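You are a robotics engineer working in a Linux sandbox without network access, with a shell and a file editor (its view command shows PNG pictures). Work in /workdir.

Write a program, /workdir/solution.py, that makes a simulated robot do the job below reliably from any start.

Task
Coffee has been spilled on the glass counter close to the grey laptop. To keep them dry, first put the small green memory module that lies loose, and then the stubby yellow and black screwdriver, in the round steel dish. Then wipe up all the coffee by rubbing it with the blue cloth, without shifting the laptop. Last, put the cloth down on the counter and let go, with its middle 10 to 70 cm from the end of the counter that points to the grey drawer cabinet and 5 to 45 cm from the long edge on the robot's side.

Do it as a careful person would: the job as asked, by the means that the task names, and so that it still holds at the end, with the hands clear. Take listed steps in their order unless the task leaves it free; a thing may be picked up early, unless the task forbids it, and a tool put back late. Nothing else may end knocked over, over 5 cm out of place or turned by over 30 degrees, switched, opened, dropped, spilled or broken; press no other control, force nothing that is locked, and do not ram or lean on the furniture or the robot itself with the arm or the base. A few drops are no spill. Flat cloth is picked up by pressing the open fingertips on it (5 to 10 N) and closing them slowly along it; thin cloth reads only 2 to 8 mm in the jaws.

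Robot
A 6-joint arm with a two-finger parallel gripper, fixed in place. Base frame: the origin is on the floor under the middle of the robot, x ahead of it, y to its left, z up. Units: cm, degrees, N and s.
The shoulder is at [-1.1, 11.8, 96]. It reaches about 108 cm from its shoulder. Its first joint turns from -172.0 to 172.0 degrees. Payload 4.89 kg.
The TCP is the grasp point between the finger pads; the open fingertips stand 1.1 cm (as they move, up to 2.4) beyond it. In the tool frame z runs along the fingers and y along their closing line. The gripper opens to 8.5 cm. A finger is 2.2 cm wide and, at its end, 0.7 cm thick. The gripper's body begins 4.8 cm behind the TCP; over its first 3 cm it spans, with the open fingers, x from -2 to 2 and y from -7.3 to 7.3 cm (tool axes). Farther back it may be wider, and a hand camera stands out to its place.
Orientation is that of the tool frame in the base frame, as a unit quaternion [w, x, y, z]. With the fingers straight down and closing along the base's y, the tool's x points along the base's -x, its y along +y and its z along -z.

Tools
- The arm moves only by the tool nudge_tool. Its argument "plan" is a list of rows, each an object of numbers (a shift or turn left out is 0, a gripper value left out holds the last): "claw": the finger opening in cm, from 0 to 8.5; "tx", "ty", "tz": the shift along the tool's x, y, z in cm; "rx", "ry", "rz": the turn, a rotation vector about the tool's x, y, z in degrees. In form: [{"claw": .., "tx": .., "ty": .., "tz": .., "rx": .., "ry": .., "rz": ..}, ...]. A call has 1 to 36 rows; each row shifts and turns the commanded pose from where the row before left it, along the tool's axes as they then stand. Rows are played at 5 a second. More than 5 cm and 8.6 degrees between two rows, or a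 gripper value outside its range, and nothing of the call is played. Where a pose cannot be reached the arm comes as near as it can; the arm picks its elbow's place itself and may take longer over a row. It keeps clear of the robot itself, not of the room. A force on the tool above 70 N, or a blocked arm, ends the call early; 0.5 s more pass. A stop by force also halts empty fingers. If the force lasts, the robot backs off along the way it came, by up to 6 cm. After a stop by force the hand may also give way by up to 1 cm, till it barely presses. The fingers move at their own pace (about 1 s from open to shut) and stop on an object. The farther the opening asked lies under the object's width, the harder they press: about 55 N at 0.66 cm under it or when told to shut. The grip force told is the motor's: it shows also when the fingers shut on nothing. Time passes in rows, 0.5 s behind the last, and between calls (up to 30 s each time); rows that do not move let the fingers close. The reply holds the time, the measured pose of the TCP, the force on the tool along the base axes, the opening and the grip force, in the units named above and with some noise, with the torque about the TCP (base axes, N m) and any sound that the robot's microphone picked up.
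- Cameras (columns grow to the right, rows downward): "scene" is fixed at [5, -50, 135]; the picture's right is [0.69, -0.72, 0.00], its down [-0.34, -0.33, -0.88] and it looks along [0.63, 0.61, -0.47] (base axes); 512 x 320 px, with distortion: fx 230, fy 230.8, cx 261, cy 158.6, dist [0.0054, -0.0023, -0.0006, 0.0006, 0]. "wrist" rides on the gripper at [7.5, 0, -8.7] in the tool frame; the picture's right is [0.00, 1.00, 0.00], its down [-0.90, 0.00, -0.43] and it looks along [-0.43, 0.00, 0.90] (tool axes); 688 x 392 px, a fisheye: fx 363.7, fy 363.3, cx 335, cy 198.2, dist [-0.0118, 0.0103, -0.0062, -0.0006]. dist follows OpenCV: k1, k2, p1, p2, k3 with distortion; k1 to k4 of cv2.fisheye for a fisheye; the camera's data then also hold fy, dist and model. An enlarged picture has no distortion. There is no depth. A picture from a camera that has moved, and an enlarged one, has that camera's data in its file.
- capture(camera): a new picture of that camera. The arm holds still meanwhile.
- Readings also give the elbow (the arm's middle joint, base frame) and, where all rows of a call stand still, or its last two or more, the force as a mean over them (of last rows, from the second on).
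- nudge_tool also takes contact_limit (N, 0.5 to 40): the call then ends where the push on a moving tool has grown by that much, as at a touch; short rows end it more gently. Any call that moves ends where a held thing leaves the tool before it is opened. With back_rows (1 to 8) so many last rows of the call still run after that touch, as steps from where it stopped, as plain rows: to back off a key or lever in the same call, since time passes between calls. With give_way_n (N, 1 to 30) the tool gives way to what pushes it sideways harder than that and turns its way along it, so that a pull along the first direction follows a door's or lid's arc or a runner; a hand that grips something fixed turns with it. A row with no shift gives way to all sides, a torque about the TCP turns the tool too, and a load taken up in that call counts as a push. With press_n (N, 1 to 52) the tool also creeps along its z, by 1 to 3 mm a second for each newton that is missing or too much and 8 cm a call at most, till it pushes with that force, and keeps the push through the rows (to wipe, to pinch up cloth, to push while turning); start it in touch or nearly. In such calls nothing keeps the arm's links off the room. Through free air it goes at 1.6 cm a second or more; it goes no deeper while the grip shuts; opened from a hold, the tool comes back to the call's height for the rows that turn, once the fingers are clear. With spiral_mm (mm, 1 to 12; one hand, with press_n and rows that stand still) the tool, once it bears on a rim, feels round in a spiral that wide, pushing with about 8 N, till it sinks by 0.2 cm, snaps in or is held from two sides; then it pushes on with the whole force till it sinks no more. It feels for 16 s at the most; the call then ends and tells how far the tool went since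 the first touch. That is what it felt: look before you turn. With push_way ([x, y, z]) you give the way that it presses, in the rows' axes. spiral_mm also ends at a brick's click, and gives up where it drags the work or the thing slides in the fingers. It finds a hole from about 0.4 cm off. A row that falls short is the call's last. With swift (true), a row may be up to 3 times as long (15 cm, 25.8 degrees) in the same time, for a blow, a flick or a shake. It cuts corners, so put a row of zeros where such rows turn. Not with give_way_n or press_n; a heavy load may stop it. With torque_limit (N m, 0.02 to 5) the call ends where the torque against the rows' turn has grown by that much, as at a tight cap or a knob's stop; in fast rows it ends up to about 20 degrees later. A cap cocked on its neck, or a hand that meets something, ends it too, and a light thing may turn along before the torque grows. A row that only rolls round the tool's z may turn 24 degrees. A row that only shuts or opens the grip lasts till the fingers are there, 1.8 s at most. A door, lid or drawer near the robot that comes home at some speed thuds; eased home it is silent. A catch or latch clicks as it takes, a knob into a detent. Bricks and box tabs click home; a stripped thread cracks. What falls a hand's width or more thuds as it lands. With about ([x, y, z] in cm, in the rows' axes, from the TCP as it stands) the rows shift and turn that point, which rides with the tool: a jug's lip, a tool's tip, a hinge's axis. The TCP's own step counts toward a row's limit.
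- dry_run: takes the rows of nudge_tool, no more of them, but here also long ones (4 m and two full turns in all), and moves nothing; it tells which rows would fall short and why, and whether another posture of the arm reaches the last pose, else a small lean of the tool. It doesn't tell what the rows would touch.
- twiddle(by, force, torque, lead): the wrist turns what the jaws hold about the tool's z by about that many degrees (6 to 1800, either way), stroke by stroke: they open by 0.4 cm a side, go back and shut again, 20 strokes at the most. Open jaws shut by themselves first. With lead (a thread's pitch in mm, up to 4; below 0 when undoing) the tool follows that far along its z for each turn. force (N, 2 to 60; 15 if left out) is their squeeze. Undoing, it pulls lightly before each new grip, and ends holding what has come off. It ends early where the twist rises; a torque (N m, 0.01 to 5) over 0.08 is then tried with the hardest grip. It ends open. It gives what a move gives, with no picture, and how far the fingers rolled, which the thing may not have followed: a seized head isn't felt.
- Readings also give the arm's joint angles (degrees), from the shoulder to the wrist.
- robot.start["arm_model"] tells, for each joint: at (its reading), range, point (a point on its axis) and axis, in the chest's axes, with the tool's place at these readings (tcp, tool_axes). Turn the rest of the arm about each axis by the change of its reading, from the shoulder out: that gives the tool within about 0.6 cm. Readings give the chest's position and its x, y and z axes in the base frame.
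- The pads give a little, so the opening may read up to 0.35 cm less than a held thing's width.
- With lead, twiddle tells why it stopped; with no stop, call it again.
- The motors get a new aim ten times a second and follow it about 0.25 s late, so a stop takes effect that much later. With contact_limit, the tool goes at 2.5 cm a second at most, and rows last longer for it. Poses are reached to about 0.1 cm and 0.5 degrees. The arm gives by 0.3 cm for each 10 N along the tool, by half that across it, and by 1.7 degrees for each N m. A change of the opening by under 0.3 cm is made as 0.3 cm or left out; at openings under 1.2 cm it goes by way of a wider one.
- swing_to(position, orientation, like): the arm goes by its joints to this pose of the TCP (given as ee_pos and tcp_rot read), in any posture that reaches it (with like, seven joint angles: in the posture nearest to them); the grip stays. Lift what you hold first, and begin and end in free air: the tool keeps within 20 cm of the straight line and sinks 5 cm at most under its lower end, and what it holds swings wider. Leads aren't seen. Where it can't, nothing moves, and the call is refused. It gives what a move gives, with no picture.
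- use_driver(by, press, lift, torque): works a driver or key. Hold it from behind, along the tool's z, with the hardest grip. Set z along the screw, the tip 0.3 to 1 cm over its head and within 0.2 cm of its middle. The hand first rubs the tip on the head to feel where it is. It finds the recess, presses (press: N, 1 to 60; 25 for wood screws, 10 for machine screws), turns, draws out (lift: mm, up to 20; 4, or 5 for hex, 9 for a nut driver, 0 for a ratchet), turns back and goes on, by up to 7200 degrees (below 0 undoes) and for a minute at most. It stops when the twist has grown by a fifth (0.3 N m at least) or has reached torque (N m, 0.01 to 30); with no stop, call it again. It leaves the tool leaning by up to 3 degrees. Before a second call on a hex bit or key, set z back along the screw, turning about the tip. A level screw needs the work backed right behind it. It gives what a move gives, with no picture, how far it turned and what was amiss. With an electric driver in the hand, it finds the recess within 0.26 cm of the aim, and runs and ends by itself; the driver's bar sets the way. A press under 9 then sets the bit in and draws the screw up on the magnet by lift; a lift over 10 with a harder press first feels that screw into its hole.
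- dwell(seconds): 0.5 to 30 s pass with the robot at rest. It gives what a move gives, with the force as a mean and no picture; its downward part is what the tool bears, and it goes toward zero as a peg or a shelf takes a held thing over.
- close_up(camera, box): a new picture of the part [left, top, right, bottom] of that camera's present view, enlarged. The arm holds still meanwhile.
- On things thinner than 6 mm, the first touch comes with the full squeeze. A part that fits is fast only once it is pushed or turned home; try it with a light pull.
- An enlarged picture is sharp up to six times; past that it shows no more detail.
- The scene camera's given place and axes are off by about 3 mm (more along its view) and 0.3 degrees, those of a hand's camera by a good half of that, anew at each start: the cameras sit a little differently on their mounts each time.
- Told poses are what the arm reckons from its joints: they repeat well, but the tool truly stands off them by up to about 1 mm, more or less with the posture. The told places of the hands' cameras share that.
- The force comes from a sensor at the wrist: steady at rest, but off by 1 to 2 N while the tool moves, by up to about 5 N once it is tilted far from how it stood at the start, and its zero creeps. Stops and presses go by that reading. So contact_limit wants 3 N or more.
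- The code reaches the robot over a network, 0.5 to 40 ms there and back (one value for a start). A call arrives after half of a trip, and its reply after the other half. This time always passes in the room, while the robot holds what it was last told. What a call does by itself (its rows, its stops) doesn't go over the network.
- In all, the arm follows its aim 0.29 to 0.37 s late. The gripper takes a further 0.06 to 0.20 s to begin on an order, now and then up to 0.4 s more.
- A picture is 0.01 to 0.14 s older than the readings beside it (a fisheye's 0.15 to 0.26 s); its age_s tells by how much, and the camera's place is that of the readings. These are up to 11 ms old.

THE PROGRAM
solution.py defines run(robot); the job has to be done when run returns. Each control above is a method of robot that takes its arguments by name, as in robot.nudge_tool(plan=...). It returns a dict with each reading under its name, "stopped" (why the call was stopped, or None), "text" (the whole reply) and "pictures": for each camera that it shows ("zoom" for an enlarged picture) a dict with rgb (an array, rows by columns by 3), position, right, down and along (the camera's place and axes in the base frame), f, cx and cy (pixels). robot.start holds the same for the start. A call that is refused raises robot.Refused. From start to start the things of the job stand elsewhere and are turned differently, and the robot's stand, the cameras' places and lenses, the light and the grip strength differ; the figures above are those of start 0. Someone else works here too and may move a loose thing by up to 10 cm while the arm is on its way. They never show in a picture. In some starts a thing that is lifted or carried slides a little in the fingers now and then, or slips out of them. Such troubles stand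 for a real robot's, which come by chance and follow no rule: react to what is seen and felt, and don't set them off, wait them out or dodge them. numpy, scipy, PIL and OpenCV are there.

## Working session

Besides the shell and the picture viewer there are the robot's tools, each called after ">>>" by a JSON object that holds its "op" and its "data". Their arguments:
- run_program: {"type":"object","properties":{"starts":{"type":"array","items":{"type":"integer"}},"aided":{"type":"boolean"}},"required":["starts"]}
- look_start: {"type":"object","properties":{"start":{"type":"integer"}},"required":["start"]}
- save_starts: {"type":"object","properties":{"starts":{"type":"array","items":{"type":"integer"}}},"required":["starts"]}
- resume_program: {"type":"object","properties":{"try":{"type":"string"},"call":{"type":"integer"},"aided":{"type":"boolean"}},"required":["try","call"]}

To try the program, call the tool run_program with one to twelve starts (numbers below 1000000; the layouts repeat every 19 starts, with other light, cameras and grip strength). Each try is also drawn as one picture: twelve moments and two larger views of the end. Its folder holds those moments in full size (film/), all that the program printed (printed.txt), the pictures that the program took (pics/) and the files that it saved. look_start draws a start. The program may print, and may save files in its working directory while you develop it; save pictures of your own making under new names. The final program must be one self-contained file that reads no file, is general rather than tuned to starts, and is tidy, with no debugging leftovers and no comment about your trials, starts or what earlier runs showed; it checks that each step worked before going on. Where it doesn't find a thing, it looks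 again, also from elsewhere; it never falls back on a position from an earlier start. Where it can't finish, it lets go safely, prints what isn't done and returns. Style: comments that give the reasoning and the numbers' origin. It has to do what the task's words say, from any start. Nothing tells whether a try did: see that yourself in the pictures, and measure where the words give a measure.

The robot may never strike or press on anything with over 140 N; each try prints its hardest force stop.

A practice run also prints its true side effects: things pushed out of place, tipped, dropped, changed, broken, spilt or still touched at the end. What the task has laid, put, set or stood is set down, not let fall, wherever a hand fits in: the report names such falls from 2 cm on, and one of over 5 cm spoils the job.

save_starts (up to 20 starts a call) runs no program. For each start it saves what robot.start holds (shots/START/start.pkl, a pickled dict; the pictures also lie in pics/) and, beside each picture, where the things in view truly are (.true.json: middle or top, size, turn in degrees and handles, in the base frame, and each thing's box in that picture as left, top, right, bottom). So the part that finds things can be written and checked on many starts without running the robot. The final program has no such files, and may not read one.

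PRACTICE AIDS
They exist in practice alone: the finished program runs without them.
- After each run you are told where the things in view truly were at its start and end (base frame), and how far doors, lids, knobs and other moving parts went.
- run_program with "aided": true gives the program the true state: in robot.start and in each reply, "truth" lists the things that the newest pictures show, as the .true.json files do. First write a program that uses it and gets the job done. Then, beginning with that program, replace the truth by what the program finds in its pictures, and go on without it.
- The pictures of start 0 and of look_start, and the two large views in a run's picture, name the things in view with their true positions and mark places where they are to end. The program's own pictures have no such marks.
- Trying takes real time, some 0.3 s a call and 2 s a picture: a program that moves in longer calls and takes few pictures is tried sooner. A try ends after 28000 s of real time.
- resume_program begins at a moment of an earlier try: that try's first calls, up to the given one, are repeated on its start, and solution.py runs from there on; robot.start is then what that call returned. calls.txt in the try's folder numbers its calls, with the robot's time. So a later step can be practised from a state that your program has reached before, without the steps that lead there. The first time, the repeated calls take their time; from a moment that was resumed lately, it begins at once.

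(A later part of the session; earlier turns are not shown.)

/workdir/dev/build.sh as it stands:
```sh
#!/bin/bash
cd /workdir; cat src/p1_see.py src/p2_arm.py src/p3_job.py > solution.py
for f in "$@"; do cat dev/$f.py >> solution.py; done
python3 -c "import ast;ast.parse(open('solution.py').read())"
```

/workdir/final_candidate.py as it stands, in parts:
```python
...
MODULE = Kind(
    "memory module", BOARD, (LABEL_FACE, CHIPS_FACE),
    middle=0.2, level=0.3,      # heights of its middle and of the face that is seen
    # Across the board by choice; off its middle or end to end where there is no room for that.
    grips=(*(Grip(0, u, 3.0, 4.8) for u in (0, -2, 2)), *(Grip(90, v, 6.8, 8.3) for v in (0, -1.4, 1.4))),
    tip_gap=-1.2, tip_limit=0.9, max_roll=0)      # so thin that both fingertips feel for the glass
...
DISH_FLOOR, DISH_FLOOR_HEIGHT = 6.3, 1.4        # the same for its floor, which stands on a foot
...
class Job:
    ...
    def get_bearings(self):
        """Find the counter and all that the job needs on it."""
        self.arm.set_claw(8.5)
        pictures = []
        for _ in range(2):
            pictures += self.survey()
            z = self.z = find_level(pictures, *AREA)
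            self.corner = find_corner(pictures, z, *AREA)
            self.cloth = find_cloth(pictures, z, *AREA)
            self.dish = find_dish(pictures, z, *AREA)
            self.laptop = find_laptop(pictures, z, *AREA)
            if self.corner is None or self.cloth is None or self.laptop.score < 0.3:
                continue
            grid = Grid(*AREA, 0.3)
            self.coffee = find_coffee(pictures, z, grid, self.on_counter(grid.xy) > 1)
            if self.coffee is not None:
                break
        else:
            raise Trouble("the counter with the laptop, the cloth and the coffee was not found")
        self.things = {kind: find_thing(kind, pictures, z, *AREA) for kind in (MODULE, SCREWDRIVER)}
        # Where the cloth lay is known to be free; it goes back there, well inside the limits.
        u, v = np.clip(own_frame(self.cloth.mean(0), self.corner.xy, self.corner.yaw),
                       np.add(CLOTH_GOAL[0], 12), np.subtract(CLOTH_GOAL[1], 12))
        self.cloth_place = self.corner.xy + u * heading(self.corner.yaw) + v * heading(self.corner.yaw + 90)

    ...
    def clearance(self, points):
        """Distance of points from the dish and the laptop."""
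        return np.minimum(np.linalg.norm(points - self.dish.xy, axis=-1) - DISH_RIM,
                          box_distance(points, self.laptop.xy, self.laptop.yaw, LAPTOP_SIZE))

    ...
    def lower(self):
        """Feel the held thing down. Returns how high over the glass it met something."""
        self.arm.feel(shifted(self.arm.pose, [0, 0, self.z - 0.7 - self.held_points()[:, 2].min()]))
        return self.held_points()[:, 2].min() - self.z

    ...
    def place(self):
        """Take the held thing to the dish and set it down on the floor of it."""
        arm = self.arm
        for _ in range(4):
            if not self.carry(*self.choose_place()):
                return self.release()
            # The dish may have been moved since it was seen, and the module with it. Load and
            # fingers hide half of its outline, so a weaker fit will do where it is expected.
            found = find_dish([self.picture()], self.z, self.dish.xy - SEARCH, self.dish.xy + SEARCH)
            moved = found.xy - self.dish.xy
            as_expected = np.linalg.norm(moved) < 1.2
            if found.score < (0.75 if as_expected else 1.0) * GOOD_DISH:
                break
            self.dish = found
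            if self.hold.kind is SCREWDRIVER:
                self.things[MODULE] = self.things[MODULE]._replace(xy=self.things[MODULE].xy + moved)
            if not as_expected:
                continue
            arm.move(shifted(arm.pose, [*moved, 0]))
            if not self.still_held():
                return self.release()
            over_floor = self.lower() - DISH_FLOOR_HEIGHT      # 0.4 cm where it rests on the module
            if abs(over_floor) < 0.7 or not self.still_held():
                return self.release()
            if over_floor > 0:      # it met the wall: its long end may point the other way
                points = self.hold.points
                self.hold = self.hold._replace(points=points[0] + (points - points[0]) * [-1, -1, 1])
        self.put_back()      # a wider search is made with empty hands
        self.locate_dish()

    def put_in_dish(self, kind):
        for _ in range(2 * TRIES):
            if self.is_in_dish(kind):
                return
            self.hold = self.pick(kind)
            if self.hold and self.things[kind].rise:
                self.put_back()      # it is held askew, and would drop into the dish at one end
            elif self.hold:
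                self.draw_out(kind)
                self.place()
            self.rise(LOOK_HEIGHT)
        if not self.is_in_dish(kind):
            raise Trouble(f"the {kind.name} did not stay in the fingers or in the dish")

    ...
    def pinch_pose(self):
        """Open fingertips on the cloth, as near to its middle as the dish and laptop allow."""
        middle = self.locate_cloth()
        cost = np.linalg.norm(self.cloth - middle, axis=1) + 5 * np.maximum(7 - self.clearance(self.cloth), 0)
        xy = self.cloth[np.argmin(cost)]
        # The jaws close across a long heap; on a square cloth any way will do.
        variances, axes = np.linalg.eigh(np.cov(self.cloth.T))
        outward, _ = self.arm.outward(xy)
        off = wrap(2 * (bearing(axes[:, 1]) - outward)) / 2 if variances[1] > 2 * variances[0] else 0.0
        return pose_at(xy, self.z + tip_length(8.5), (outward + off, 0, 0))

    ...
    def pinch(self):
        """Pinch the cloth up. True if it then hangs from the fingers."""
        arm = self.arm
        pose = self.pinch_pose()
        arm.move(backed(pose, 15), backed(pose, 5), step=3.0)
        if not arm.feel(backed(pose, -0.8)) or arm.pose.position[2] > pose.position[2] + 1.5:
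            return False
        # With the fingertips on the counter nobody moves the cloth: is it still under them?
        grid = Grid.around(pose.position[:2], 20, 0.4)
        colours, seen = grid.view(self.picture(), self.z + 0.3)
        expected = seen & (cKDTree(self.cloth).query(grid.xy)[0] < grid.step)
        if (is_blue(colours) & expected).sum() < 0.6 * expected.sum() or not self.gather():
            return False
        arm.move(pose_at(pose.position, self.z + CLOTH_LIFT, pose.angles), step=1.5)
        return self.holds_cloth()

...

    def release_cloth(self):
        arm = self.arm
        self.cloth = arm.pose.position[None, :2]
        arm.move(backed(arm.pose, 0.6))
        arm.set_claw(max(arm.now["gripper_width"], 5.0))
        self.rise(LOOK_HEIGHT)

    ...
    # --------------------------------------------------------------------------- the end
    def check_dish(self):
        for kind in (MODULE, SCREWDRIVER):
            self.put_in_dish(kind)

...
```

```bash
cd /workdir; dev/build.sh; cp solution.py final_candidate.py; sed -n '/^# -* the job/,/def survey/p' solution.py; sed -n '/def held_points/,/def check_dish/p' solution.py | sed -n '1,50p'; grep -n -i -E "trial|start [0-9]|debug|earlier run|todo|print\(" solution.py; python3 - <<'E'
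import ast,re
src=open('/workdir/solution.py').read(); t=ast.parse(src)
names=[n.name for n in ast.walk(t) if isinstance(n,(ast.FunctionDef,ast.ClassDef))]+[x.id for n in t.body if isinstance(n,ast.Assign) for tg in n.targets for x in ast.walk(tg) if isinstance(x,ast.Name)]
print('unused:',[n for n in names if len(re.findall(r'\b'+n+r'\b',src))<2], len(src.split('\n')))
E
```

```text
# ------------------------------------------------------------------------------------- the job
AREA = ((30.0, -65.0), (110.0, 100.0))      # all that the hand camera sees ahead of the robot
GOOD_MATCH = 0.68       # the things score 0.75 to 0.95, look-alikes under 0.6
GOOD_DISH = 0.48        # the dish scores 0.6 to 0.8
CHANCE_FIT = 0.45       # print and edges under the glass score up to this, for either
SEARCH = 12.0           # round a thing's last place: someone may have moved it by 10 cm
LOOK_HEIGHT = 17.0      # of the TCP over the glass: the camera then sees 13 cm to all sides
CARRY_GAP = DISH_HEIGHT + 0.7      # things travel low, so that a slip does them no harm
CLOTH_LIFT = 18.5       # half the cloth's diagonal (15.6 cm) and the fingertips
CLOTH_GOAL = ((10.0, 5.0), (70.0, 45.0))      # the task's limits from the end and from the edge
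PRESS = 7.0             # N, in the middle of what is advised for pinching up cloth
TRIES = 6

Hold = namedtuple("Hold", "kind grip points")      # points: the held thing's underside, tool frame


def underside(kind, found, z):
    """Points round a thing's outline, at the height of its underside; first its own origin."""
    points = [(0.0, 0.0, 0.0)]
    for u, half in kind.outline:
        points += [(u, side * half, max(kind.middle - half, 0.0)) for side in (-1, 1)]
    return base_frame(kind, found, z, points)


def distance_from(kind, found, points):
    """Distance of points from the rectangle round a lying thing."""
    along, halves = zip(*kind.outline)
    middle = found.xy + (along[0] + along[-1]) / 2 * heading(found.yaw)
    return box_distance(points, middle, found.yaw, (along[-1] - along[0], 2 * max(halves)))


class Job:
    def __init__(self, robot):
        self.arm = Arm(robot)
        self.z = None            # height of the glass
        self.surveys = 0
        self.things = {}         # where the module and the screwdriver were last seen
        self.homes = {}          # where they were first picked up, and with what hand angles
        self.hold = None         # one of those two, while it is in the fingers
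        self.failures = []       # grips that did not hold, each with the thing's place then
        self.dish = self.laptop = self.corner = None
        self.cloth = self.coffee = None      # the cells that they cover
        self.cloth_place = None

    # ----------------------------------------------------------------------------- looking
    def picture(self):
        """A hand camera picture in which a held thing, from underside to top, is masked."""
        if self.hold is None:
            return self.arm.picture()
        points = self.hold.points
        return self.arm.picture(np.vstack([points, points - [0, 0, 2 * self.hold.kind.middle]]))

    def survey(self):
    def held_points(self):
        return orientation(self.arm.now).apply(self.hold.points) + self.arm.pose.position

    def still_held(self):
        return self.arm.grips(self.hold.grip.width, 0.6)

    def carrying_pose(self, xy, angles):
        """The pose that has the held thing over xy, just above the height of the rim."""
        points = rotation(angles).apply(self.hold.points)
        return pose_at(xy - points[0, :2], self.z + CARRY_GAP - points[:, 2].min(), angles)

    def choose_place(self):
        """Where in the dish the thing and the opening fingers keep clear of the wall. The module
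        goes to one side, so that the screwdriver can lie next to it instead of on it."""
        hold = self.hold
        outward, _ = self.arm.outward(self.dish.xy)
        _, lean, roll = self.arm.pose.angles
        spots = Grid.around(self.dish.xy, 4.0, 0.25).xy.reshape(-1, 2)
        options = []
        for off in range(-75, 76, 15):
            turn = rotation((outward + off, lean, roll))
            origin = turn.apply(hold.points[0])[:2]
            body = spots[:, None] + turn.apply(hold.points)[:, :2] - origin
            tips = spots[:, None] + turn.apply(fingertips(hold.grip.width + 1.0))[:, :2] - origin
            room = DISH_FLOOR - np.linalg.norm(np.hstack([body, tips]) - self.dish.xy, axis=-1).max(1)
            if hold.kind is MODULE:
                aside = np.abs((spots - self.dish.xy) @ heading(outward + off + 90 + hold.grip.turn))
                merit = 4 * np.minimum(room, 0.7) + aside
            else:
                apart = distance_from(MODULE, self.things[MODULE], body).min(1)
                merit = 4 * np.minimum(room, 0.7) + 2 * np.minimum(apart, 0.8) + 0.3 * room
            options.append((merit.max() - abs(off) / 60, spots[np.argmax(merit)], off))
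        _, xy, off = max(options, key=lambda option: option[0])
        for tilt in range(0, 28, 3):
            angles = np.array([outward + off, lean, roll]) + [0, *tilt * heading(-off)]
            if self.arm.reaches(self.carrying_pose(xy, angles)):
                return xy, angles
        raise Trouble("the dish is out of reach")

    def route(self, start, end):
        """A turning point on the way, chosen so that a thing which slipped out would land
        neither in the coffee, nor on the laptop, nor near the counter's edge."""
        corners = Grid(np.minimum(start, end) - 18, np.maximum(start, end) + 18, 2.0).xy.reshape(-1, 2)
        farthest = max(self.arm.outward(start)[1], self.arm.outward(end)[1], 87.0)
        corners = corners[np.linalg.norm(corners - self.arm.axis[:2], axis=1) < farthest]
        shares = np.linspace(0, 1, 25)[:, None, None]
        cost = 0.0
        for anchor in (start, end):
            points = anchor + shares * (corners - anchor)
            wet, _ = cKDTree(self.coffee).query(points)
1174:            print(f"Stopped: {trouble}. Not done: {'; '.join(name for name, _ in steps[index:])}.")
1177:    print("Done: both things are in the dish, no coffee shows, and the cloth lies at its place.")
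unused: [] 1178
```

```bash
cd /workdir; python3 - <<'E'
p='src/p3_job.py'; s=open(p).read()
def rep(a,b):
    global s
    assert s.count(a)==1,(a,s.count(a)); s=s.replace(a,b)
rep("TRIES = 6\n","TRIES = 6               # a thing may slip or be moved several times running\n")
rep("""            if hold.kind is MODULE:
                aside =""","""            # Room to the wall counts most, up to twice the camera's error of 0.35 cm.
            if hold.kind is MODULE:
                aside =""")
rep("""        for tilt in range(0, 28, 3):
""","""        for tilt in range(0, 28, 3):      # the fingers tip outward no more than reach demands
""")
rep("""        \"\"\"A turning point on the way, chosen so that a thing which slipped out would land
        neither in the coffee, nor on the laptop, nor near the counter's edge.\"\"\"""",
"""        \"\"\"A turning point on the way. The things are to stay dry and whole, so they are carried
        neither over the coffee, nor over the laptop, nor along the counter's edge. The margins
        are about a thing's length; 87 cm is the arm's reach at this height.\"\"\"""")
rep("""        # With the fingertips on the counter nobody moves the cloth: is it still under them?
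""","""        # The cloth may have been moved while the arm was on its way: is it still where it was?
""")
rep("""        cost = np.linalg.norm(self.cloth - middle, axis=1) + 5 * np.maximum(7 - self.clearance(self.cloth), 0)
""","""        # The open hand spans 7 cm to either side.
        cost = np.linalg.norm(self.cloth - middle, axis=1) + 5 * np.maximum(7 - self.clearance(self.cloth), 0)
""")
rep("""            if self.corner is None or self.cloth is None or self.laptop.score < 0.3:
""","""            if self.corner is None or self.cloth is None or self.laptop.score < 0.3:      # a poor fit
""")
rep("""            over_floor = self.lower() - DISH_FLOOR_HEIGHT      # 0.4 cm where it rests on the module
""","""            over_floor = self.lower() - DISH_FLOOR_HEIGHT      # 0.4 cm where it rests on the module
""")
rep("""            as_expected = np.linalg.norm(moved) < 1.2
""","""            as_expected = np.linalg.norm(moved) < 1.2      # within the error of two views
""")
rep("""    def put_in_dish(self, kind):
""","""    def put_in_dish(self, kind):
        \"\"\"Look, pick and place, until a look shows the thing in the dish.\"\"\"
""")
rep("""    def check_dish(self):
""","""    def check_dish(self):
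        \"\"\"A last look at both things; one that is no longer in the dish is put back in.\"\"\"
""")
rep("""    def release_cloth(self):
""","""    def release_cloth(self):
        \"\"\"Ease off the glass, so that the opening fingers do not drag the cloth, and go up.\"\"\"
""")
open(p,'w').write(s)
E
dev/build.sh; python3 - <<'E'
import ast
def norm(f):
    t=ast.parse(open(f).read())
    for n in ast.walk(t):
        if isinstance(n,(ast.FunctionDef,ast.ClassDef,ast.Module)) and ast.get_docstring(n): n.body=n.body[1:]
    return ast.dump(t)
print('same code:',norm('/workdir/solution.py')==norm('/workdir/final_candidate.py'))
E
cp solution.py final_candidate.py; grep -c -E "pickle|open\(|truth" solution.py; md5sum solution.py
```

```text
same code: True
0
f69b37736215764d322e8a48ec663962  solution.py
```

>>> {"op": "run_program", "data": {"starts": [50,51,52,53,54,55,56,57,58,59,60,61]}}

```text
start 50: the program ran to its end; ended at 315 s after 136 calls; force stops 0; side effects: none; picture: runs/026_start50/film.png
truly, at the start (base frame, cm): eight gigabyte memory module middle [80.7, 11.8, 80.2], turned -86.0 degrees; steel parts dish middle [95.0, -12.6, 82.1], turned -131.0 degrees; stubby screwdriver middle [58.1, 13.4, 81.6], turned 176.0 degrees; cleaning cloth middle [74.2, 43.8, 80.1], its own corners [[62.4, 54.4, 80.1], [63.4, 32.7, 80.2], [85.4, 33.6, 80.1], [84.4, 55.3, 80.2]], 100% lying open; left counter top top [75.0, 46.0, 80.0], turned -90.0 degrees; service cover middle [52.7, -31.3, 82.7], turned -85.0 degrees; laptop middle [60.4, -32.3, 81.6], turned -85.0 degrees; laptop lid middle [60.3, -32.3, 80.5], turned to -0.0 degrees (shut 0.0, open 135.0); base cover middle [60.3, -32.3, 82.7], turned -85.0 degrees
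truly, at the end (base frame, cm): eight gigabyte memory module middle [95.5, -9.7, 81.6], turned 172.0 degrees; steel parts dish middle [95.0, -12.6, 82.1], turned -131.0 degrees; stubby screwdriver middle [95.1, -13.8, 83.0], turned 173.0 degrees; cleaning cloth middle [72.4, 44.2, 81.4], its own corners [[73.0, 41.7, 80.1], [69.5, 45.4, 80.3], [74.1, 45.8, 80.1], [76.6, 41.4, 80.1]], 20% lying open; rear left corner screw middle [70.0, -15.0, 82.2], turned -82.0 degrees; adapter box middle [83.9, -5.2, 65.5], turned -88.0 degrees; adapter box middle [83.3, -17.6, 65.5], turned -89.0 degrees; adapter box middle [84.9, 6.8, 65.5], turned -93.0 degrees; adapter box middle [84.8, -29.5, 65.5], turned -92.0 degrees; base cover middle [60.3, -32.3, 82.7], turned -85.0 degrees; adapter box middle [83.0, 19.0, 65.5], turned -88.0 degrees; hub box middle [66.6, -2.2, 62.7], turned -95.0 degrees; laptop lid middle [60.3, -32.3, 80.5], turned to -0.0 degrees (shut 0.0, open 135.0); laptop middle [60.4, -32.3, 81.6], turned -85.0 degrees; drive case box middle [65.7, -15.7, 62.5], turned -89.0 degrees
truly, parts that move: laptop lid turns from 0 (shut) to 135 (open) degrees: -0 at the start, -0 to -0 on the way, -0 at the end; kitchen scale tare button slides from 0 (shut) to 2 (open) mm: -0 at the start, -0 to -0 on the way, -0 at the end; spray bottle trigger turns from 0 (shut) to 20 (open) degrees: -0 at the start, -0 to -0 on the way, -0 at the end; disc tray slides from 0 (shut) to 115 (open) mm: 0 at the start, 0 to 0 on the way, 0 at the end; eject key slides from 0 (shut) to 1 (open) mm: -0 at the start, -0 to -0 on the way, -0 at the end; far left sliding door slides from 0 (shut) to 500 (open) mm: 0 at the start, 0 to 0 on the way, 0 at the end
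Done: both things are in the dish, no coffee shows, and the cloth lies at its place.

start 51: the program ran to its end; ended at 301 s after 135 calls; force stops 0; side effects: none; picture: runs/026_start51/film.png
truly, at the start (base frame, cm): eight gigabyte memory module middle [63.9, 29.7, 80.2], turned -147.0 degrees; steel parts dish middle [89.1, -7.1, 82.1], turned 95.0 degrees; stubby screwdriver middle [54.5, 2.8, 81.6], turned -53.0 degrees; cleaning cloth middle [74.2, 48.8, 80.1], its own corners [[62.4, 59.5, 80.1], [63.4, 37.7, 80.2], [85.4, 38.6, 80.1], [84.4, 60.3, 80.2]], 100% lying open; left counter top top [75.0, 51.0, 80.0], turned -90.0 degrees
truly, at the end (base frame, cm): eight gigabyte memory module middle [89.1, -9.5, 81.6], turned 175.0 degrees; steel parts dish middle [89.1, -7.1, 82.1], turned 95.0 degrees; stubby screwdriver middle [89.6, -5.4, 83.0], turned -10.0 degrees; cleaning cloth middle [73.3, 48.5, 81.6], its own corners [[69.4, 48.4, 80.8], [73.4, 45.0, 81.1], [74.7, 50.1, 80.1], [77.3, 48.8, 80.1]], 21% lying open; rear left corner screw middle [70.0, -9.9, 82.2], turned -82.0 degrees; adapter box middle [83.9, -0.2, 65.5], turned -87.0 degrees; adapter box middle [84.9, 11.8, 65.5], turned -93.0 degrees; laptop screw middle [58.1, -7.2, 80.3], turned -55.0 degrees; adapter box middle [83.3, -12.6, 65.5], turned -89.0 degrees; adapter box middle [83.0, 24.0, 65.5], turned -88.0 degrees; hub box middle [66.6, 2.8, 62.7], turned -95.0 degrees; base cover middle [60.3, -27.3, 82.7], turned -85.0 degrees; adapter box middle [84.8, -24.5, 65.5], turned -92.0 degrees; drive case box middle [65.7, -10.7, 62.5], turned -89.0 degrees; laptop lid middle [60.3, -27.3, 80.5], turned to -0.0 degrees (shut 0.0, open 135.0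); laptop middle [60.4, -27.3, 81.6], turned -85.0 degrees
truly, parts that move: laptop lid turns from 0 (shut) to 135 (open) degrees: -0 at the start, -0 to -0 on the way, -0 at the end; kitchen scale tare button slides from 0 (shut) to 2 (open) mm: -0 at the start, -0 to -0 on the way, -0 at the end; middle left sliding door slides from 0 (shut) to 500 (open) mm: 0 at the start, 0 to 0 on the way, 0 at the end; far left sliding door slides from 0 (shut) to 500 (open) mm: 0 at the start, 0 to 0 on the way, 0 at the end
Done: both things are in the dish, no coffee shows, and the cloth lies at its place.

start 52: the program ran to its end; ended at 311 s after 145 calls; force stops 0; side effects: none; picture: runs/026_start52/film.png
truly, at the start (base frame, cm): eight gigabyte memory module middle [51.8, 22.5, 80.2], turned -43.0 degrees; steel parts dish middle [91.7, -20.1, 82.1], turned 75.0 degrees; stubby screwdriver middle [61.6, 29.0, 81.6], turned -111.0 degrees; cleaning cloth middle [69.2, 48.8, 80.1], its own corners [[57.4, 59.4, 80.1], [58.4, 37.7, 80.2], [80.4, 38.6, 80.1], [79.4, 60.3, 80.2]], 100% lying open; left counter top top [70.0, 51.0, 80.0], turned -90.0 degrees; service cover middle [47.7, -26.3, 82.7], turned -85.0 degrees
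truly, at the end (base frame, cm): eight gigabyte memory module middle [91.3, -22.9, 81.6], turned -13.0 degrees; steel parts dish middle [91.7, -20.1, 82.1], turned 75.0 degrees; stubby screwdriver middle [91.9, -18.7, 83.0], turned 166.0 degrees; cleaning cloth middle [68.2, 48.3, 81.7], its own corners [[67.0, 49.5, 80.1], [63.7, 45.3, 80.1], [70.0, 49.4, 80.1], [72.4, 47.1, 80.2]], 18% lying open; left counter top top [70.0, 51.0, 80.0], turned -90.0 degrees; laptop screw middle [74.7, -21.9, 80.2], turned -30.0 degrees; rear left corner screw middle [65.0, -10.0, 82.2], turned -82.0 degrees; rear middle screw middle [63.5, -21.7, 82.2], turned -69.0 degrees; adapter box middle [78.3, -12.6, 65.5], turned -89.0 degrees; adapter box middle [79.8, -24.5, 65.5], turned -92.0 degrees; adapter box middle [78.9, -0.2, 65.5], turned -88.0 degrees; base cover middle [55.3, -27.3, 82.7], turned -85.0 degrees; disc tray middle [108.0, -45.7, 80.5], slid to 0.0 (shut 0.0, open 11.5); adapter box middle [79.9, 11.8, 65.5], turned -93.0 degrees; laptop lid middle [55.3, -27.3, 80.5], turned to -0.0 degrees (shut 0.0, open 135.0); laptop middle [55.4, -27.3, 81.6], turned -85.0 degrees
truly, parts that move: laptop lid turns from 0 (shut) to 135 (open) degrees: -0 at the start, -0 to -0 on the way, -0 at the end; spray bottle trigger turns from 0 (shut) to 20 (open) degrees: -0 at the start, -0 to -0 on the way, -0 at the end; kitchen scale tare button slides from 0 (shut) to 2 (open) mm: -0 at the start, -0 to -0 on the way, -0 at the end; middle left sliding door slides from 0 (shut) to 500 (open) mm: 0 at the start, 0 to 0 on the way, 0 at the end; disc tray slides from 0 (shut) to 115 (open) mm: 0 at the start, 0 to 0 on the way, 0 at the end; eject key slides from 0 (shut)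 to 1 (open) mm: -0 at the start, -0 to -0 on the way, -0 at the end; far left sliding door slides from 0 (shut) to 500 (open) mm: 0 at the start, 0 to 0 on the way, 0 at the end
Done: both things are in the dish, no coffee shows, and the cloth lies at its place.

start 53: the program ran to its end; ended at 329 s after 150 calls; force stops 0; side effects: none; picture: runs/026_start53/film.png
truly, at the start (base frame, cm): eight gigabyte memory module middle [87.4, 14.1, 80.2], turned -65.0 degrees; steel parts dish middle [87.7, -43.5, 82.1], turned 161.0 degrees; stubby screwdriver middle [52.2, -2.5, 81.6], turned -102.0 degrees; cleaning cloth middle [69.2, 43.8, 80.1], its own corners [[57.4, 54.4, 80.1], [58.4, 32.7, 80.2], [80.4, 33.6, 80.1], [79.4, 55.3, 80.2]], 100% lying open; left counter top top [70.0, 46.0, 80.0], turned -90.0 degrees; kitchen scale tare button middle [50.8, 61.9, 81.9], slid to -0.0 (shut 0.0, open 0.2)
truly, at the end (base frame, cm): eight gigabyte memory module middle [89.6, -40.9, 81.6], turned -28.0 degrees; steel parts dish middle [87.7, -43.5, 82.1], turned 161.0 degrees; stubby screwdriver middle [87.3, -44.1, 82.8], turned 145.0 degrees; cleaning cloth middle [68.3, 45.2, 81.4], its own corners [[67.8, 42.5, 80.1], [65.5, 44.4, 80.2], [72.3, 43.9, 80.1], [69.1, 48.1, 80.1]], 19% lying open; rear middle screw middle [63.5, -26.7, 82.2], turned -69.0 degrees; base cover middle [55.3, -32.3, 82.7], turned -85.0 degrees; rear left corner screw middle [65.0, -15.0, 82.2], turned -82.0 degrees; adapter box middle [79.8, -29.5, 65.5], turned -92.0 degrees; laptop middle [55.4, -32.3, 81.6], turned -85.0 degrees; laptop lid middle [55.3, -32.3, 80.5], turned to -0.0 degrees (shut 0.0, open 135.0); disc tray middle [108.0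, -50.7, 80.5], slid to 0.0 (shut 0.0, open 11.5); adapter box middle [75.0, -43.0, 64.0], turned -87.0 degrees; optical drive middle [110.5, -50.0, 80.5], turned -90.0 degrees; adapter box middle [78.3, -17.6, 65.5], turned -89.0 degrees; tester screwdriver middle [58.7, -56.9, 80.9], turned -177.0 degrees; service cover middle [47.7, -31.3, 82.7], turned -85.0 degrees
truly, parts that move: kitchen scale tare button slides from 0 (shut) to 2 (open) mm: -0 at the start, -0 to -0 on the way, -0 at the end; spray bottle trigger turns from 0 (shut) to 20 (open) degrees: -0 at the start, -0 to -0 on the way, -0 at the end; laptop lid turns from 0 (shut) to 135 (open) degrees: -0 at the start, -0 to -0 on the way, -0 at the end; disc tray slides from 0 (shut) to 115 (open) mm: 0 at the start, 0 to 0 on the way, 0 at the end; eject key slides from 0 (shut) to 1 (open) mm: -0 at the start, -0 to -0 on the way, -0 at the end; far left sliding door slides from 0 (shut) to 500 (open) mm: 0 at the start, 0 to 0 on the way, 0 at the end
Done: both things are in the dish, no coffee shows, and the cloth lies at its place.

start 54: the program ran to its end; ended at 290 s after 135 calls; force stops 0; side effects: none; picture: runs/026_start54/film.png
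truly, at the start (base frame, cm): eight gigabyte memory module middle [86.1, 39.6, 80.2], turned 147.0 degrees; steel parts dish middle [80.4, -7.3, 82.1], turned -180.0 degrees; stubby screwdriver middle [63.8, 17.9, 81.6], turned 110.0 degrees; cleaning cloth middle [69.2, 48.8, 80.1], its own corners [[57.4, 59.4, 80.1], [58.4, 37.7, 80.2], [80.4, 38.6, 80.1], [79.4, 60.3, 80.2]], 100% lying open; left counter top top [70.0, 51.0, 80.0], turned -90.0 degrees
truly, at the end (base frame, cm): eight gigabyte memory module middle [80.2, -10.2, 81.6], turned 174.0 degrees; steel parts dish middle [80.4, -7.3, 82.1], turned -180.0 degrees; stubby screwdriver middle [80.5, -6.3, 83.0], turned 174.0 degrees; cleaning cloth middle [68.3, 48.8, 81.8], its own corners [[67.8, 44.9, 80.1], [64.8, 48.9, 80.1], [68.8, 47.5, 80.1], [72.3, 47.7, 80.1]], 17% lying open; left counter top top [70.0, 51.0, 80.0], turned -90.0 degrees; rear left corner screw middle [65.0, -10.0, 82.2], turned -82.0 degrees; adapter box middle [78.9, -0.2, 65.5], turned -88.0 degrees; adapter box middle [79.9, 11.8, 65.5], turned -93.0 degrees; adapter box middle [78.3, -12.6, 65.5], turned -89.0 degrees; laptop screw middle [53.1, -7.2, 80.3], turned -55.0 degrees; base cover middle [55.3, -27.3, 82.7], turned -85.0 degrees; adapter box middle [79.8, -24.5, 65.5], turned -92.0 degrees; hub box middle [61.6, 2.8, 62.7], turned -95.0 degrees; adapter box middle [78.0, 24.0, 65.5], turned -88.0 degrees; laptop lid middle [55.3, -27.3, 80.5], turned to -0.0 degrees (shut 0.0, open 135.0); drive case box middle [60.7, -10.7, 62.5], turned -89.0 degrees
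truly, parts that move: spray bottle trigger turns from 0 (shut) to 20 (open) degrees: -0 at the start, -0 to -0 on the way, -0 at the end; laptop lid turns from 0 (shut) to 135 (open) degrees: -0 at the start, -0 to -0 on the way, -0 at the end; kitchen scale tare button slides from 0 (shut) to 2 (open) mm: -0 at the start, -0 to -0 on the way, -0 at the end; far left sliding door slides from 0 (shut) to 500 (open) mm: 0 at the start, 0 to 0 on the way, 0 at the end
Done: both things are in the dish, no coffee shows, and the cloth lies at its place.

start 55: the program ran to its end; ended at 306 s after 136 calls; force stops 0; side effects: none; picture: runs/026_start55/film.png
truly, at the start (base frame, cm): eight gigabyte memory module middle [62.5, 15.7, 80.2], turned 53.0 degrees; steel parts dish middle [95.5, -11.5, 82.1], turned 168.0 degrees; stubby screwdriver middle [78.3, -7.8, 81.6], turned -160.0 degrees; cleaning cloth middle [74.2, 43.8, 80.1], its own corners [[62.4, 54.4, 80.1], [63.4, 32.7, 80.2], [85.4, 33.6, 80.1], [84.4, 55.3, 80.2]], 100% lying open; left counter top top [75.0, 46.0, 80.0], turned -90.0 degrees; kitchen scale tare button middle [55.8, 61.9, 81.9], slid to -0.0 (shut 0.0, open 0.2)
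truly, at the end (base frame, cm): eight gigabyte memory module middle [95.9, -9.1, 81.6], turned -7.0 degrees; steel parts dish middle [95.5, -11.5, 82.1], turned 168.0 degrees; stubby screwdriver middle [95.1, -13.3, 83.0], turned 171.0 degrees; cleaning cloth middle [73.1, 43.2, 81.5], its own corners [[70.3, 43.6, 80.1], [68.9, 42.1, 80.1], [74.8, 43.1, 80.1], [76.6, 45.9, 80.1]], 21% lying open; rear left corner screw middle [70.0, -15.0, 82.2], turned -82.0 degrees; adapter box middle [83.9, -5.2, 65.5], turned -88.0 degrees; adapter box middle [83.3, -17.6, 65.5], turned -89.0 degrees; adapter box middle [84.9, 6.8, 65.5], turned -93.0 degrees; adapter box middle [84.8, -29.5, 65.5], turned -92.0 degrees; base cover middle [60.3, -32.3, 82.7], turned -85.0 degrees; adapter box middle [83.0, 19.0, 65.5], turned -88.0 degrees; hub box middle [66.6, -2.2, 62.7], turned -95.0 degrees; laptop lid middle [60.3, -32.3, 80.5], turned to -0.0 degrees (shut 0.0, open 135.0); laptop middle [60.4, -32.3, 81.6], turned -85.0 degrees; drive case box middle [65.7, -15.7, 62.5], turned -89.0 degrees
truly, parts that move: kitchen scale tare button slides from 0 (shut) to 2 (open) mm: -0 at the start, -0 to -0 on the way, -0 at the end; spray bottle trigger turns from 0 (shut) to 20 (open) degrees: -0 at the start, -0 to -0 on the way, -0 at the end; laptop lid turns from 0 (shut) to 135 (open) degrees: -0 at the start, -0 to -0 on the way, -0 at the end; disc tray slides from 0 (shut) to 115 (open) mm: 0 at the start, 0 to 0 on the way, 0 at the end; eject key slides from 0 (shut) to 1 (open) mm: -0 at the start, -0 to -0 on the way, -0 at the end; far left sliding door slides from 0 (shut) to 500 (open) mm: 0 at the start, 0 to 0 on the way, 0 at the end
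Done: both things are in the dish, no coffee shows, and the cloth lies at its place.

start 56: the program ran to its end; ended at 330 s after 157 calls; force stops 0; side effects: none; picture: runs/026_start56/film.png
truly, at the start (base frame, cm): eight gigabyte memory module middle [61.6, 12.3, 80.2], turned -99.0 degrees; steel parts dish middle [86.8, -4.4, 82.1], turned 179.0 degrees; stubby screwdriver middle [47.1, 14.6, 81.6], turned -143.0 degrees; cleaning cloth middle [64.2, 43.8, 80.1], its own corners [[52.4, 54.4, 80.1], [53.4, 32.7, 80.2], [75.4, 33.6, 80.1], [74.4, 55.3, 80.2]], 100% lying open; left counter top top [65.0, 46.0, 80.0], turned -90.0 degrees; eject pin middle [44.8, 33.2, 80.0], turned -55.0 degrees
truly, at the end (base frame, cm): eight gigabyte memory module middle [84.9, -4.4, 81.6], turned -93.0 degrees; steel parts dish middle [86.8, -4.4, 82.1], turned 179.0 degrees; stubby screwdriver middle [87.7, -4.5, 83.0], turned 176.0 degrees; cleaning cloth middle [62.9, 43.9, 81.6], its own corners [[62.2, 41.0, 80.1], [64.4, 37.9, 80.3], [63.8, 45.2, 80.1], [68.2, 42.5, 80.1]], 17% lying open; adapter box middle [74.9, 6.8, 65.5], turned -93.0 degrees; adapter box middle [73.9, -5.2, 65.5], turned -88.0 degrees; laptop screw middle [69.7, -26.9, 80.2], turned -30.0 degrees; adapter box middle [73.0, 19.0, 65.5], turned -88.0 degrees; adapter box middle [73.3, -17.6, 65.5], turned -89.0 degrees
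truly, parts that move: spray bottle trigger turns from 0 (shut) to 20 (open) degrees: -0 at the start, -0 to -0 on the way, -0 at the end; kitchen scale tare button slides from 0 (shut) to 2 (open) mm: -0 at the start, -0 to -0 on the way, -0 at the end; laptop lid turns from 0 (shut) to 135 (open) degrees: -0 at the start, -0 to -0 on the way, -0 at the end; far left sliding door slides from 0 (shut) to 500 (open) mm: 0 at the start, 0 to 0 on the way, 0 at the end
Done: both things are in the dish, no coffee shows, and the cloth lies at its place.

start 57: the program ran to its end; ended at 329 s after 155 calls; force stops 0; side effects: none; picture: runs/026_start57/film.png
truly, at the start (base frame, cm): eight gigabyte memory module middle [61.7, 27.6, 80.2], turned -23.0 degrees; steel parts dish middle [95.8, -12.3, 82.1], turned -141.0 degrees; stubby screwdriver middle [59.0, -5.2, 81.6], turned 77.0 degrees; cleaning cloth middle [74.2, 43.8, 80.1], its own corners [[62.4, 54.4, 80.1], [63.4, 32.7, 80.2], [85.4, 33.6, 80.1], [84.4, 55.3, 80.2]], 100% lying open; left counter top top [75.0, 46.0, 80.0], turned -90.0 degrees; kitchen scale tare button middle [55.8, 61.9, 81.9], slid to -0.0 (shut 0.0, open 0.2)
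truly, at the end (base frame, cm): eight gigabyte memory module middle [96.4, -9.5, 81.6], turned -8.0 degrees; steel parts dish middle [95.8, -12.3, 82.1], turned -141.0 degrees; stubby screwdriver middle [95.7, -13.5, 83.0], turned -7.0 degrees; cleaning cloth middle [73.6, 43.2, 81.7], its own corners [[70.5, 42.6, 80.1], [71.6, 39.0, 80.2], [73.6, 46.2, 80.9], [77.0, 41.9, 80.1]], 19% lying open; rear left corner screw middle [70.0, -15.0, 82.2], turned -82.0 degrees; adapter box middle [83.9, -5.2, 65.5], turned -88.0 degrees; adapter box middle [83.3, -17.6, 65.5], turned -89.0 degrees; adapter box middle [84.9, 6.8, 65.5], turned -93.0 degrees; adapter box middle [84.8, -29.5, 65.5], turned -92.0 degrees; base cover middle [60.3, -32.3, 82.7], turned -85.0 degrees; adapter box middle [83.0, 19.0, 65.5], turned -88.0 degrees; hub box middle [66.6, -2.2, 62.7], turned -95.0 degrees; laptop lid middle [60.3, -32.3, 80.5], turned to -0.0 degrees (shut 0.0, open 135.0); drive case box middle [65.7, -15.7, 62.5], turned -89.0 degrees; laptop middle [60.4, -32.3, 81.6], turned -85.0 degrees
truly, parts that move: kitchen scale tare button slides from 0 (shut) to 2 (open) mm: -0 at the start, -0 to -0 on the way, -0 at the end; laptop lid turns from 0 (shut) to 135 (open) degrees: -0 at the start, -0 to -0 on the way, -0 at the end; eject key slides from 0 (shut) to 1 (open) mm: -0 at the start, -0 to -0 on the way, -0 at the end; far left sliding door slides from 0 (shut) to 500 (open) mm: 0 at the start, 0 to 0 on the way, 0 at the end
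Done: both things are in the dish, no coffee shows, and the cloth lies at its place.

start 58: the program ran to its end; ended at 329 s after 151 calls; force stops 0; side effects: none; picture: runs/026_start58/film.png
truly, at the start (base frame, cm): eight gigabyte memory module middle [82.9, 24.2, 80.2], turned 6.0 degrees; steel parts dish middle [88.7, -23.6, 82.1], turned -157.0 degrees; stubby screwdriver middle [54.0, 27.9, 81.6], turned -132.0 degrees; cleaning cloth middle [69.2, 48.8, 80.1], its own corners [[57.4, 59.5, 80.1], [58.4, 37.7, 80.2], [80.4, 38.6, 80.1], [79.4, 60.3, 80.2]], 100% lying open; left counter top top [70.0, 51.0, 80.0], turned -90.0 degrees
truly, at the end (base frame, cm): eight gigabyte memory module middle [87.8, -26.0, 81.6], turned -16.0 degrees; steel parts dish middle [88.7, -23.6, 82.1], turned -157.0 degrees; stubby screwdriver middle [88.8, -22.3, 83.0], turned 164.0 degrees; cleaning cloth middle [68.0, 48.1, 81.5], its own corners [[66.7, 46.9, 80.1], [68.8, 42.4, 80.1], [70.5, 49.2, 80.1], [72.3, 48.7, 80.1]], 20% lying open; left counter top top [70.0, 51.0, 80.0], turned -90.0 degrees; laptop screw middle [74.7, -21.9, 80.2], turned -30.0 degrees; rear left corner screw middle [65.0, -9.9, 82.2], turned -82.0 degrees; rear middle screw middle [63.5, -21.7, 82.2], turned -69.0 degrees; adapter box middle [78.3, -12.6, 65.5], turned -89.0 degrees; adapter box middle [79.8, -24.5, 65.5], turned -92.0 degrees; base cover middle [55.3, -27.3, 82.7], turned -85.0 degrees; adapter box middle [78.9, -0.2, 65.5], turned -87.0 degrees; disc tray middle [108.0, -45.6, 80.5], slid to 0.0 (shut 0.0, open 11.5); optical drive middle [110.6, -45.0, 80.5], turned -90.0 degrees; laptop lid middle [55.3, -27.3, 80.5], turned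 to -0.0 degrees (shut 0.0, open 135.0); laptop middle [55.4, -27.3, 81.6], turned -85.0 degrees
truly, parts that move: spray bottle trigger turns from 0 (shut) to 20 (open) degrees: -0 at the start, -0 to -0 on the way, -0 at the end; laptop lid turns from 0 (shut) to 135 (open) degrees: -0 at the start, -0 to -0 on the way, -0 at the end; disc tray slides from 0 (shut) to 115 (open) mm: 0 at the start, 0 to 0 on the way, 0 at the end; kitchen scale tare button slides from 0 (shut) to 2 (open) mm: -0 at the start, -0 to -0 on the way, -0 at the end; far left sliding door slides from 0 (shut) to 500 (open) mm: 0 at the start, 0 to 0 on the way, 0 at the end
Done: both things are in the dish, no coffee shows, and the cloth lies at its place.

start 59: the program ran to its end; ended at 351 s after 168 calls; force stops 0; side effects: none; picture: runs/026_start59/film.png
truly, at the start (base frame, cm): eight gigabyte memory module middle [54.8, 29.8, 80.2], turned 124.0 degrees; steel parts dish middle [80.9, -25.0, 82.1], turned 176.0 degrees; stubby screwdriver middle [66.2, 27.8, 81.6], turned -70.0 degrees; cleaning cloth middle [64.2, 48.8, 80.1], its own corners [[52.4, 59.4, 80.1], [53.4, 37.7, 80.2], [75.4, 38.6, 80.1], [74.4, 60.3, 80.2]], 100% lying open; left counter top top [65.0, 51.0, 80.0], turned -90.0 degrees; kitchen scale tare button middle [45.8, 66.9, 81.9], slid to -0.0 (shut 0.0, open 0.2)
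truly, at the end (base frame, cm): eight gigabyte memory module middle [80.1, -27.6, 81.6], turned 162.0 degrees; steel parts dish middle [80.9, -25.0, 82.1], turned 176.0 degrees; stubby screwdriver middle [81.5, -23.6, 83.0], turned 159.0 degrees; cleaning cloth middle [63.0, 48.8, 81.4], its own corners [[63.7, 46.3, 80.1], [56.9, 48.8, 80.8], [65.5, 47.8, 80.1], [68.8, 50.1, 80.2]], 22% lying open; left counter top top [65.0, 51.0, 80.0], turned -90.0 degrees; laptop screw middle [69.7, -21.9, 80.2], turned -30.0 degrees; rear left corner screw middle [60.0, -10.0, 82.2], turned -82.0 degrees; rear middle screw middle [58.5, -21.7, 82.2], turned -69.0 degrees; adapter box middle [74.8, -24.5, 65.5], turned -92.0 degrees; adapter box middle [73.3, -12.6, 65.5], turned -89.0 degrees; base cover middle [50.3, -27.3, 82.7], turned -85.0 degrees; disc tray middle [103.0, -45.7, 80.5], slid to 0.0 (shut 0.0, open 11.5); adapter box middle [73.9, -0.2, 65.5], turned -88.0 degrees; optical drive middle [105.6, -45.0, 80.5], turned -90.0 degrees; laptop lid middle [50.3, -27.3, 80.5], turned to -0.0 degrees (shut 0.0, open 135.0); laptop middle [50.4, -27.3, 81.6], turned -85.0 degrees
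truly, parts that move: kitchen scale tare button slides from 0 (shut) to 2 (open) mm: -0 at the start, -0 to -0 on the way, -0 at the end; laptop lid turns from 0 (shut) to 135 (open) degrees: -0 at the start, -0 to -0 on the way, -0 at the end; disc tray slides from 0 (shut) to 115 (open) mm: 0 at the start, 0 to 0 on the way, 0 at the end; eject key slides from 0 (shut) to 1 (open) mm: -0 at the start, -0 to -0 on the way, -0 at the end; far left sliding door slides from 0 (shut) to 500 (open) mm: 0 at the start, 0 to 0 on the way, 0 at the end
Done: both things are in the dish, no coffee shows, and the cloth lies at its place.

start 60: the program ran to its end; ended at 290 s after 135 calls; force stops 0; side effects: none; picture: runs/026_start60/film.png
truly, at the start (base frame, cm): eight gigabyte memory module middle [87.7, 12.9, 80.2], turned -46.0 degrees; steel parts dish middle [94.0, -12.9, 82.1], turned 116.0 degrees; stubby screwdriver middle [68.2, 17.5, 81.6], turned -69.0 degrees; cleaning cloth middle [74.2, 43.8, 80.1], its own corners [[62.4, 54.4, 80.1], [63.4, 32.7, 80.2], [85.4, 33.6, 80.1], [84.4, 55.3, 80.2]], 100% lying open; left counter top top [75.0, 46.0, 80.0], turned -90.0 degrees; service cover middle [52.7, -31.3, 82.7], turned -85.0 degrees; laptop middle [60.4, -32.3, 81.6], turned -85.0 degrees; base cover middle [60.3, -32.3, 82.7], turned -85.0 degrees; laptop lid middle [60.3, -32.3, 80.5], turned to -0.0 degrees (shut 0.0, open 135.0); tester screwdriver middle [63.7, -56.9, 80.9], turned -177.0 degrees
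truly, at the end (base frame, cm): eight gigabyte memory module middle [93.7, -15.4, 81.6], turned -8.0 degrees; steel parts dish middle [94.0, -12.9, 82.1], turned 116.0 degrees; stubby screwdriver middle [94.9, -11.4, 83.0], turned -9.0 degrees; cleaning cloth middle [72.4, 45.6, 81.7], its own corners [[69.7, 43.9, 80.1], [67.2, 44.9, 80.5], [74.0, 43.8, 80.1], [77.2, 48.4, 80.2]], 22% lying open; left counter top top [75.0, 46.0, 80.0], turned -90.0 degrees; rear left corner screw middle [70.0, -15.0, 82.2], turned -82.0 degrees; laptop screw middle [79.7, -26.9, 80.2], turned -30.0 degrees; adapter box middle [83.9, -5.2, 65.5], turned -88.0 degrees; adapter box middle [84.9, 6.8, 65.5], turned -93.0 degrees; adapter box middle [83.3, -17.6, 65.5], turned -89.0 degrees; adapter box middle [83.0, 19.0, 65.5], turned -88.0 degrees; adapter box middle [84.8, -29.5, 65.5], turned -92.0 degrees; base cover middle [60.3, -32.3, 82.7], turned -85.0 degrees; hub box middle [66.6, -2.2, 62.7], turned -95.0 degrees; drive case box middle [65.7, -15.7, 62.5], turned -89.0 degrees; laptop lid middle [60.3, -32.3, 80.5], turned to -0.0 degrees (shut 0.0, open 135.0)
truly, parts that move: laptop lid turns from 0 (shut) to 135 (open) degrees: -0 at the start, -0 to -0 on the way, -0 at the end; kitchen scale tare button slides from 0 (shut) to 2 (open) mm: -0 at the start, -0 to -0 on the way, -0 at the end; spray bottle trigger turns from 0 (shut) to 20 (open) degrees: -0 at the start, -0 to -0 on the way, -0 at the end; disc tray slides from 0 (shut) to 115 (open) mm: 0 at the start, 0 to 0 on the way, 0 at the end; eject key slides from 0 (shut) to 1 (open) mm: -0 at the start, -0 to -0 on the way, -0 at the end; far left sliding door slides from 0 (shut) to 500 (open) mm: 0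 at the start, 0 to 0 on the way, 0 at the end
Done: both things are in the dish, no coffee shows, and the cloth lies at its place.

start 61: the program ran to its end; ended at 376 s after 167 calls; force stops 0; side effects: none; picture: runs/026_start61/film.png
truly, at the start (base frame, cm): eight gigabyte memory module middle [60.5, 38.2, 80.2], turned -53.0 degrees; steel parts dish middle [81.2, -32.1, 82.1], turned -107.0 degrees; stubby screwdriver middle [44.5, 5.0, 81.6], turned -169.0 degrees; cleaning cloth middle [64.2, 53.8, 80.1], its own corners [[52.4, 64.4, 80.1], [53.4, 42.7, 80.2], [75.4, 43.6, 80.1], [74.4, 65.3, 80.2]], 100% lying open; left counter top top [65.0, 56.0, 80.0], turned -90.0 degrees
truly, at the end (base frame, cm): eight gigabyte memory module middle [80.2, -34.4, 81.6], turned -23.0 degrees; steel parts dish middle [81.2, -32.1, 82.1], turned -107.0 degrees; stubby screwdriver middle [82.0, -30.7, 83.0], turned 159.0 degrees; laptop screw middle [69.7, -16.9, 80.2], turned -30.0 degrees; disc tray middle [103.0, -40.7, 80.5], slid to 0.0 (shut 0.0, open 11.5); optical drive middle [105.6, -40.0, 80.5], turned -90.0 degrees; adapter box middle [74.8, -19.5, 65.5], turned -92.0 degrees; base cover middle [50.3, -22.3, 82.7], turned -85.0 degrees; adapter box middle [70.0, -33.0, 64.0], turned -87.0 degrees; adapter box middle [73.3, -7.6, 65.5], turned -89.0 degrees; laptop middle [50.4, -22.3, 81.6], turned -85.0 degrees; laptop lid middle [50.3, -22.3, 80.5], turned to -0.0 degrees (shut 0.0, open 135.0); tester screwdriver middle [53.7, -46.9, 80.9], turned -177.0 degrees; adapter box middle [73.9, 4.8, 65.5], turned -88.0 degrees
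truly, parts that move: spray bottle trigger turns from 0 (shut) to 20 (open) degrees: -0 at the start, -0 to -0 on the way, -0 at the end; laptop lid turns from 0 (shut) to 135 (open) degrees: -0 at the start, -0 to -0 on the way, -0 at the end; kitchen scale tare button slides from 0 (shut) to 2 (open) mm: -0 at the start, -0 to -0 on the way, -0 at the end; disc tray slides from 0 (shut) to 115 (open) mm: 0 at the start, 0 to 0 on the way, 0 at the end; eject key slides from 0 (shut) to 1 (open) mm: -0 at the start, -0 to -0 on the way, -0 at the end
Done: both things are in the dish, no coffee shows, and the cloth lies at its place.
```

```bash
cd /workdir; md5sum solution.py final_candidate.py; ls runs | tail -15; ls runs/026_start50; for d in runs/026_*; do echo "== $d"; cat $d/printed.txt | tail -8; wc -l $d/calls.txt; done
```

```text
f69b37736215764d322e8a48ec663962  solution.py
f69b37736215764d322e8a48ec663962  final_candidate.py
025_start47
025_start48
025_start49
026_start50
026_start51
026_start52
026_start53
026_start54
026_start55
026_start56
026_start57
026_start58
026_start59
026_start60
026_start61
calls.txt
film
film.png
pics
printed.txt
solution.py
== runs/026_start50
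Done: both things are in the dish, no coffee shows, and the cloth lies at its place.
136 runs/026_start50/calls.txt
== runs/026_start51
Done: both things are in the dish, no coffee shows, and the cloth lies at its place.
135 runs/026_start51/calls.txt
== runs/026_start52
Done: both things are in the dish, no coffee shows, and the cloth lies at its place.
145 runs/026_start52/calls.txt
== runs/026_start53
Done: both things are in the dish, no coffee shows, and the cloth lies at its place.
150 runs/026_start53/calls.txt
== runs/026_start54
Done: both things are in the dish, no coffee shows, and the cloth lies at its place.
135 runs/026_start54/calls.txt
== runs/026_start55
Done: both things are in the dish, no coffee shows, and the cloth lies at its place.
136 runs/026_start55/calls.txt
== runs/026_start56
Done: both things are in the dish, no coffee shows, and the cloth lies at its place.
157 runs/026_start56/calls.txt
== runs/026_start57
Done: both things are in the dish, no coffee shows, and the cloth lies at its place.
155 runs/026_start57/calls.txt
== runs/026_start58
Done: both things are in the dish, no coffee shows, and the cloth lies at its place.
151 runs/026_start58/calls.txt
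== runs/026_start59
Done: both things are in the dish, no coffee shows, and the cloth lies at its place.
168 runs/026_start59/calls.txt
== runs/026_start60
Done: both things are in the dish, no coffee shows, and the cloth lies at its place.
135 runs/026_start60/calls.txt
== runs/026_start61
Done: both things are in the dish, no coffee shows, and the cloth lies at its place.
167 runs/026_start61/calls.txt
```

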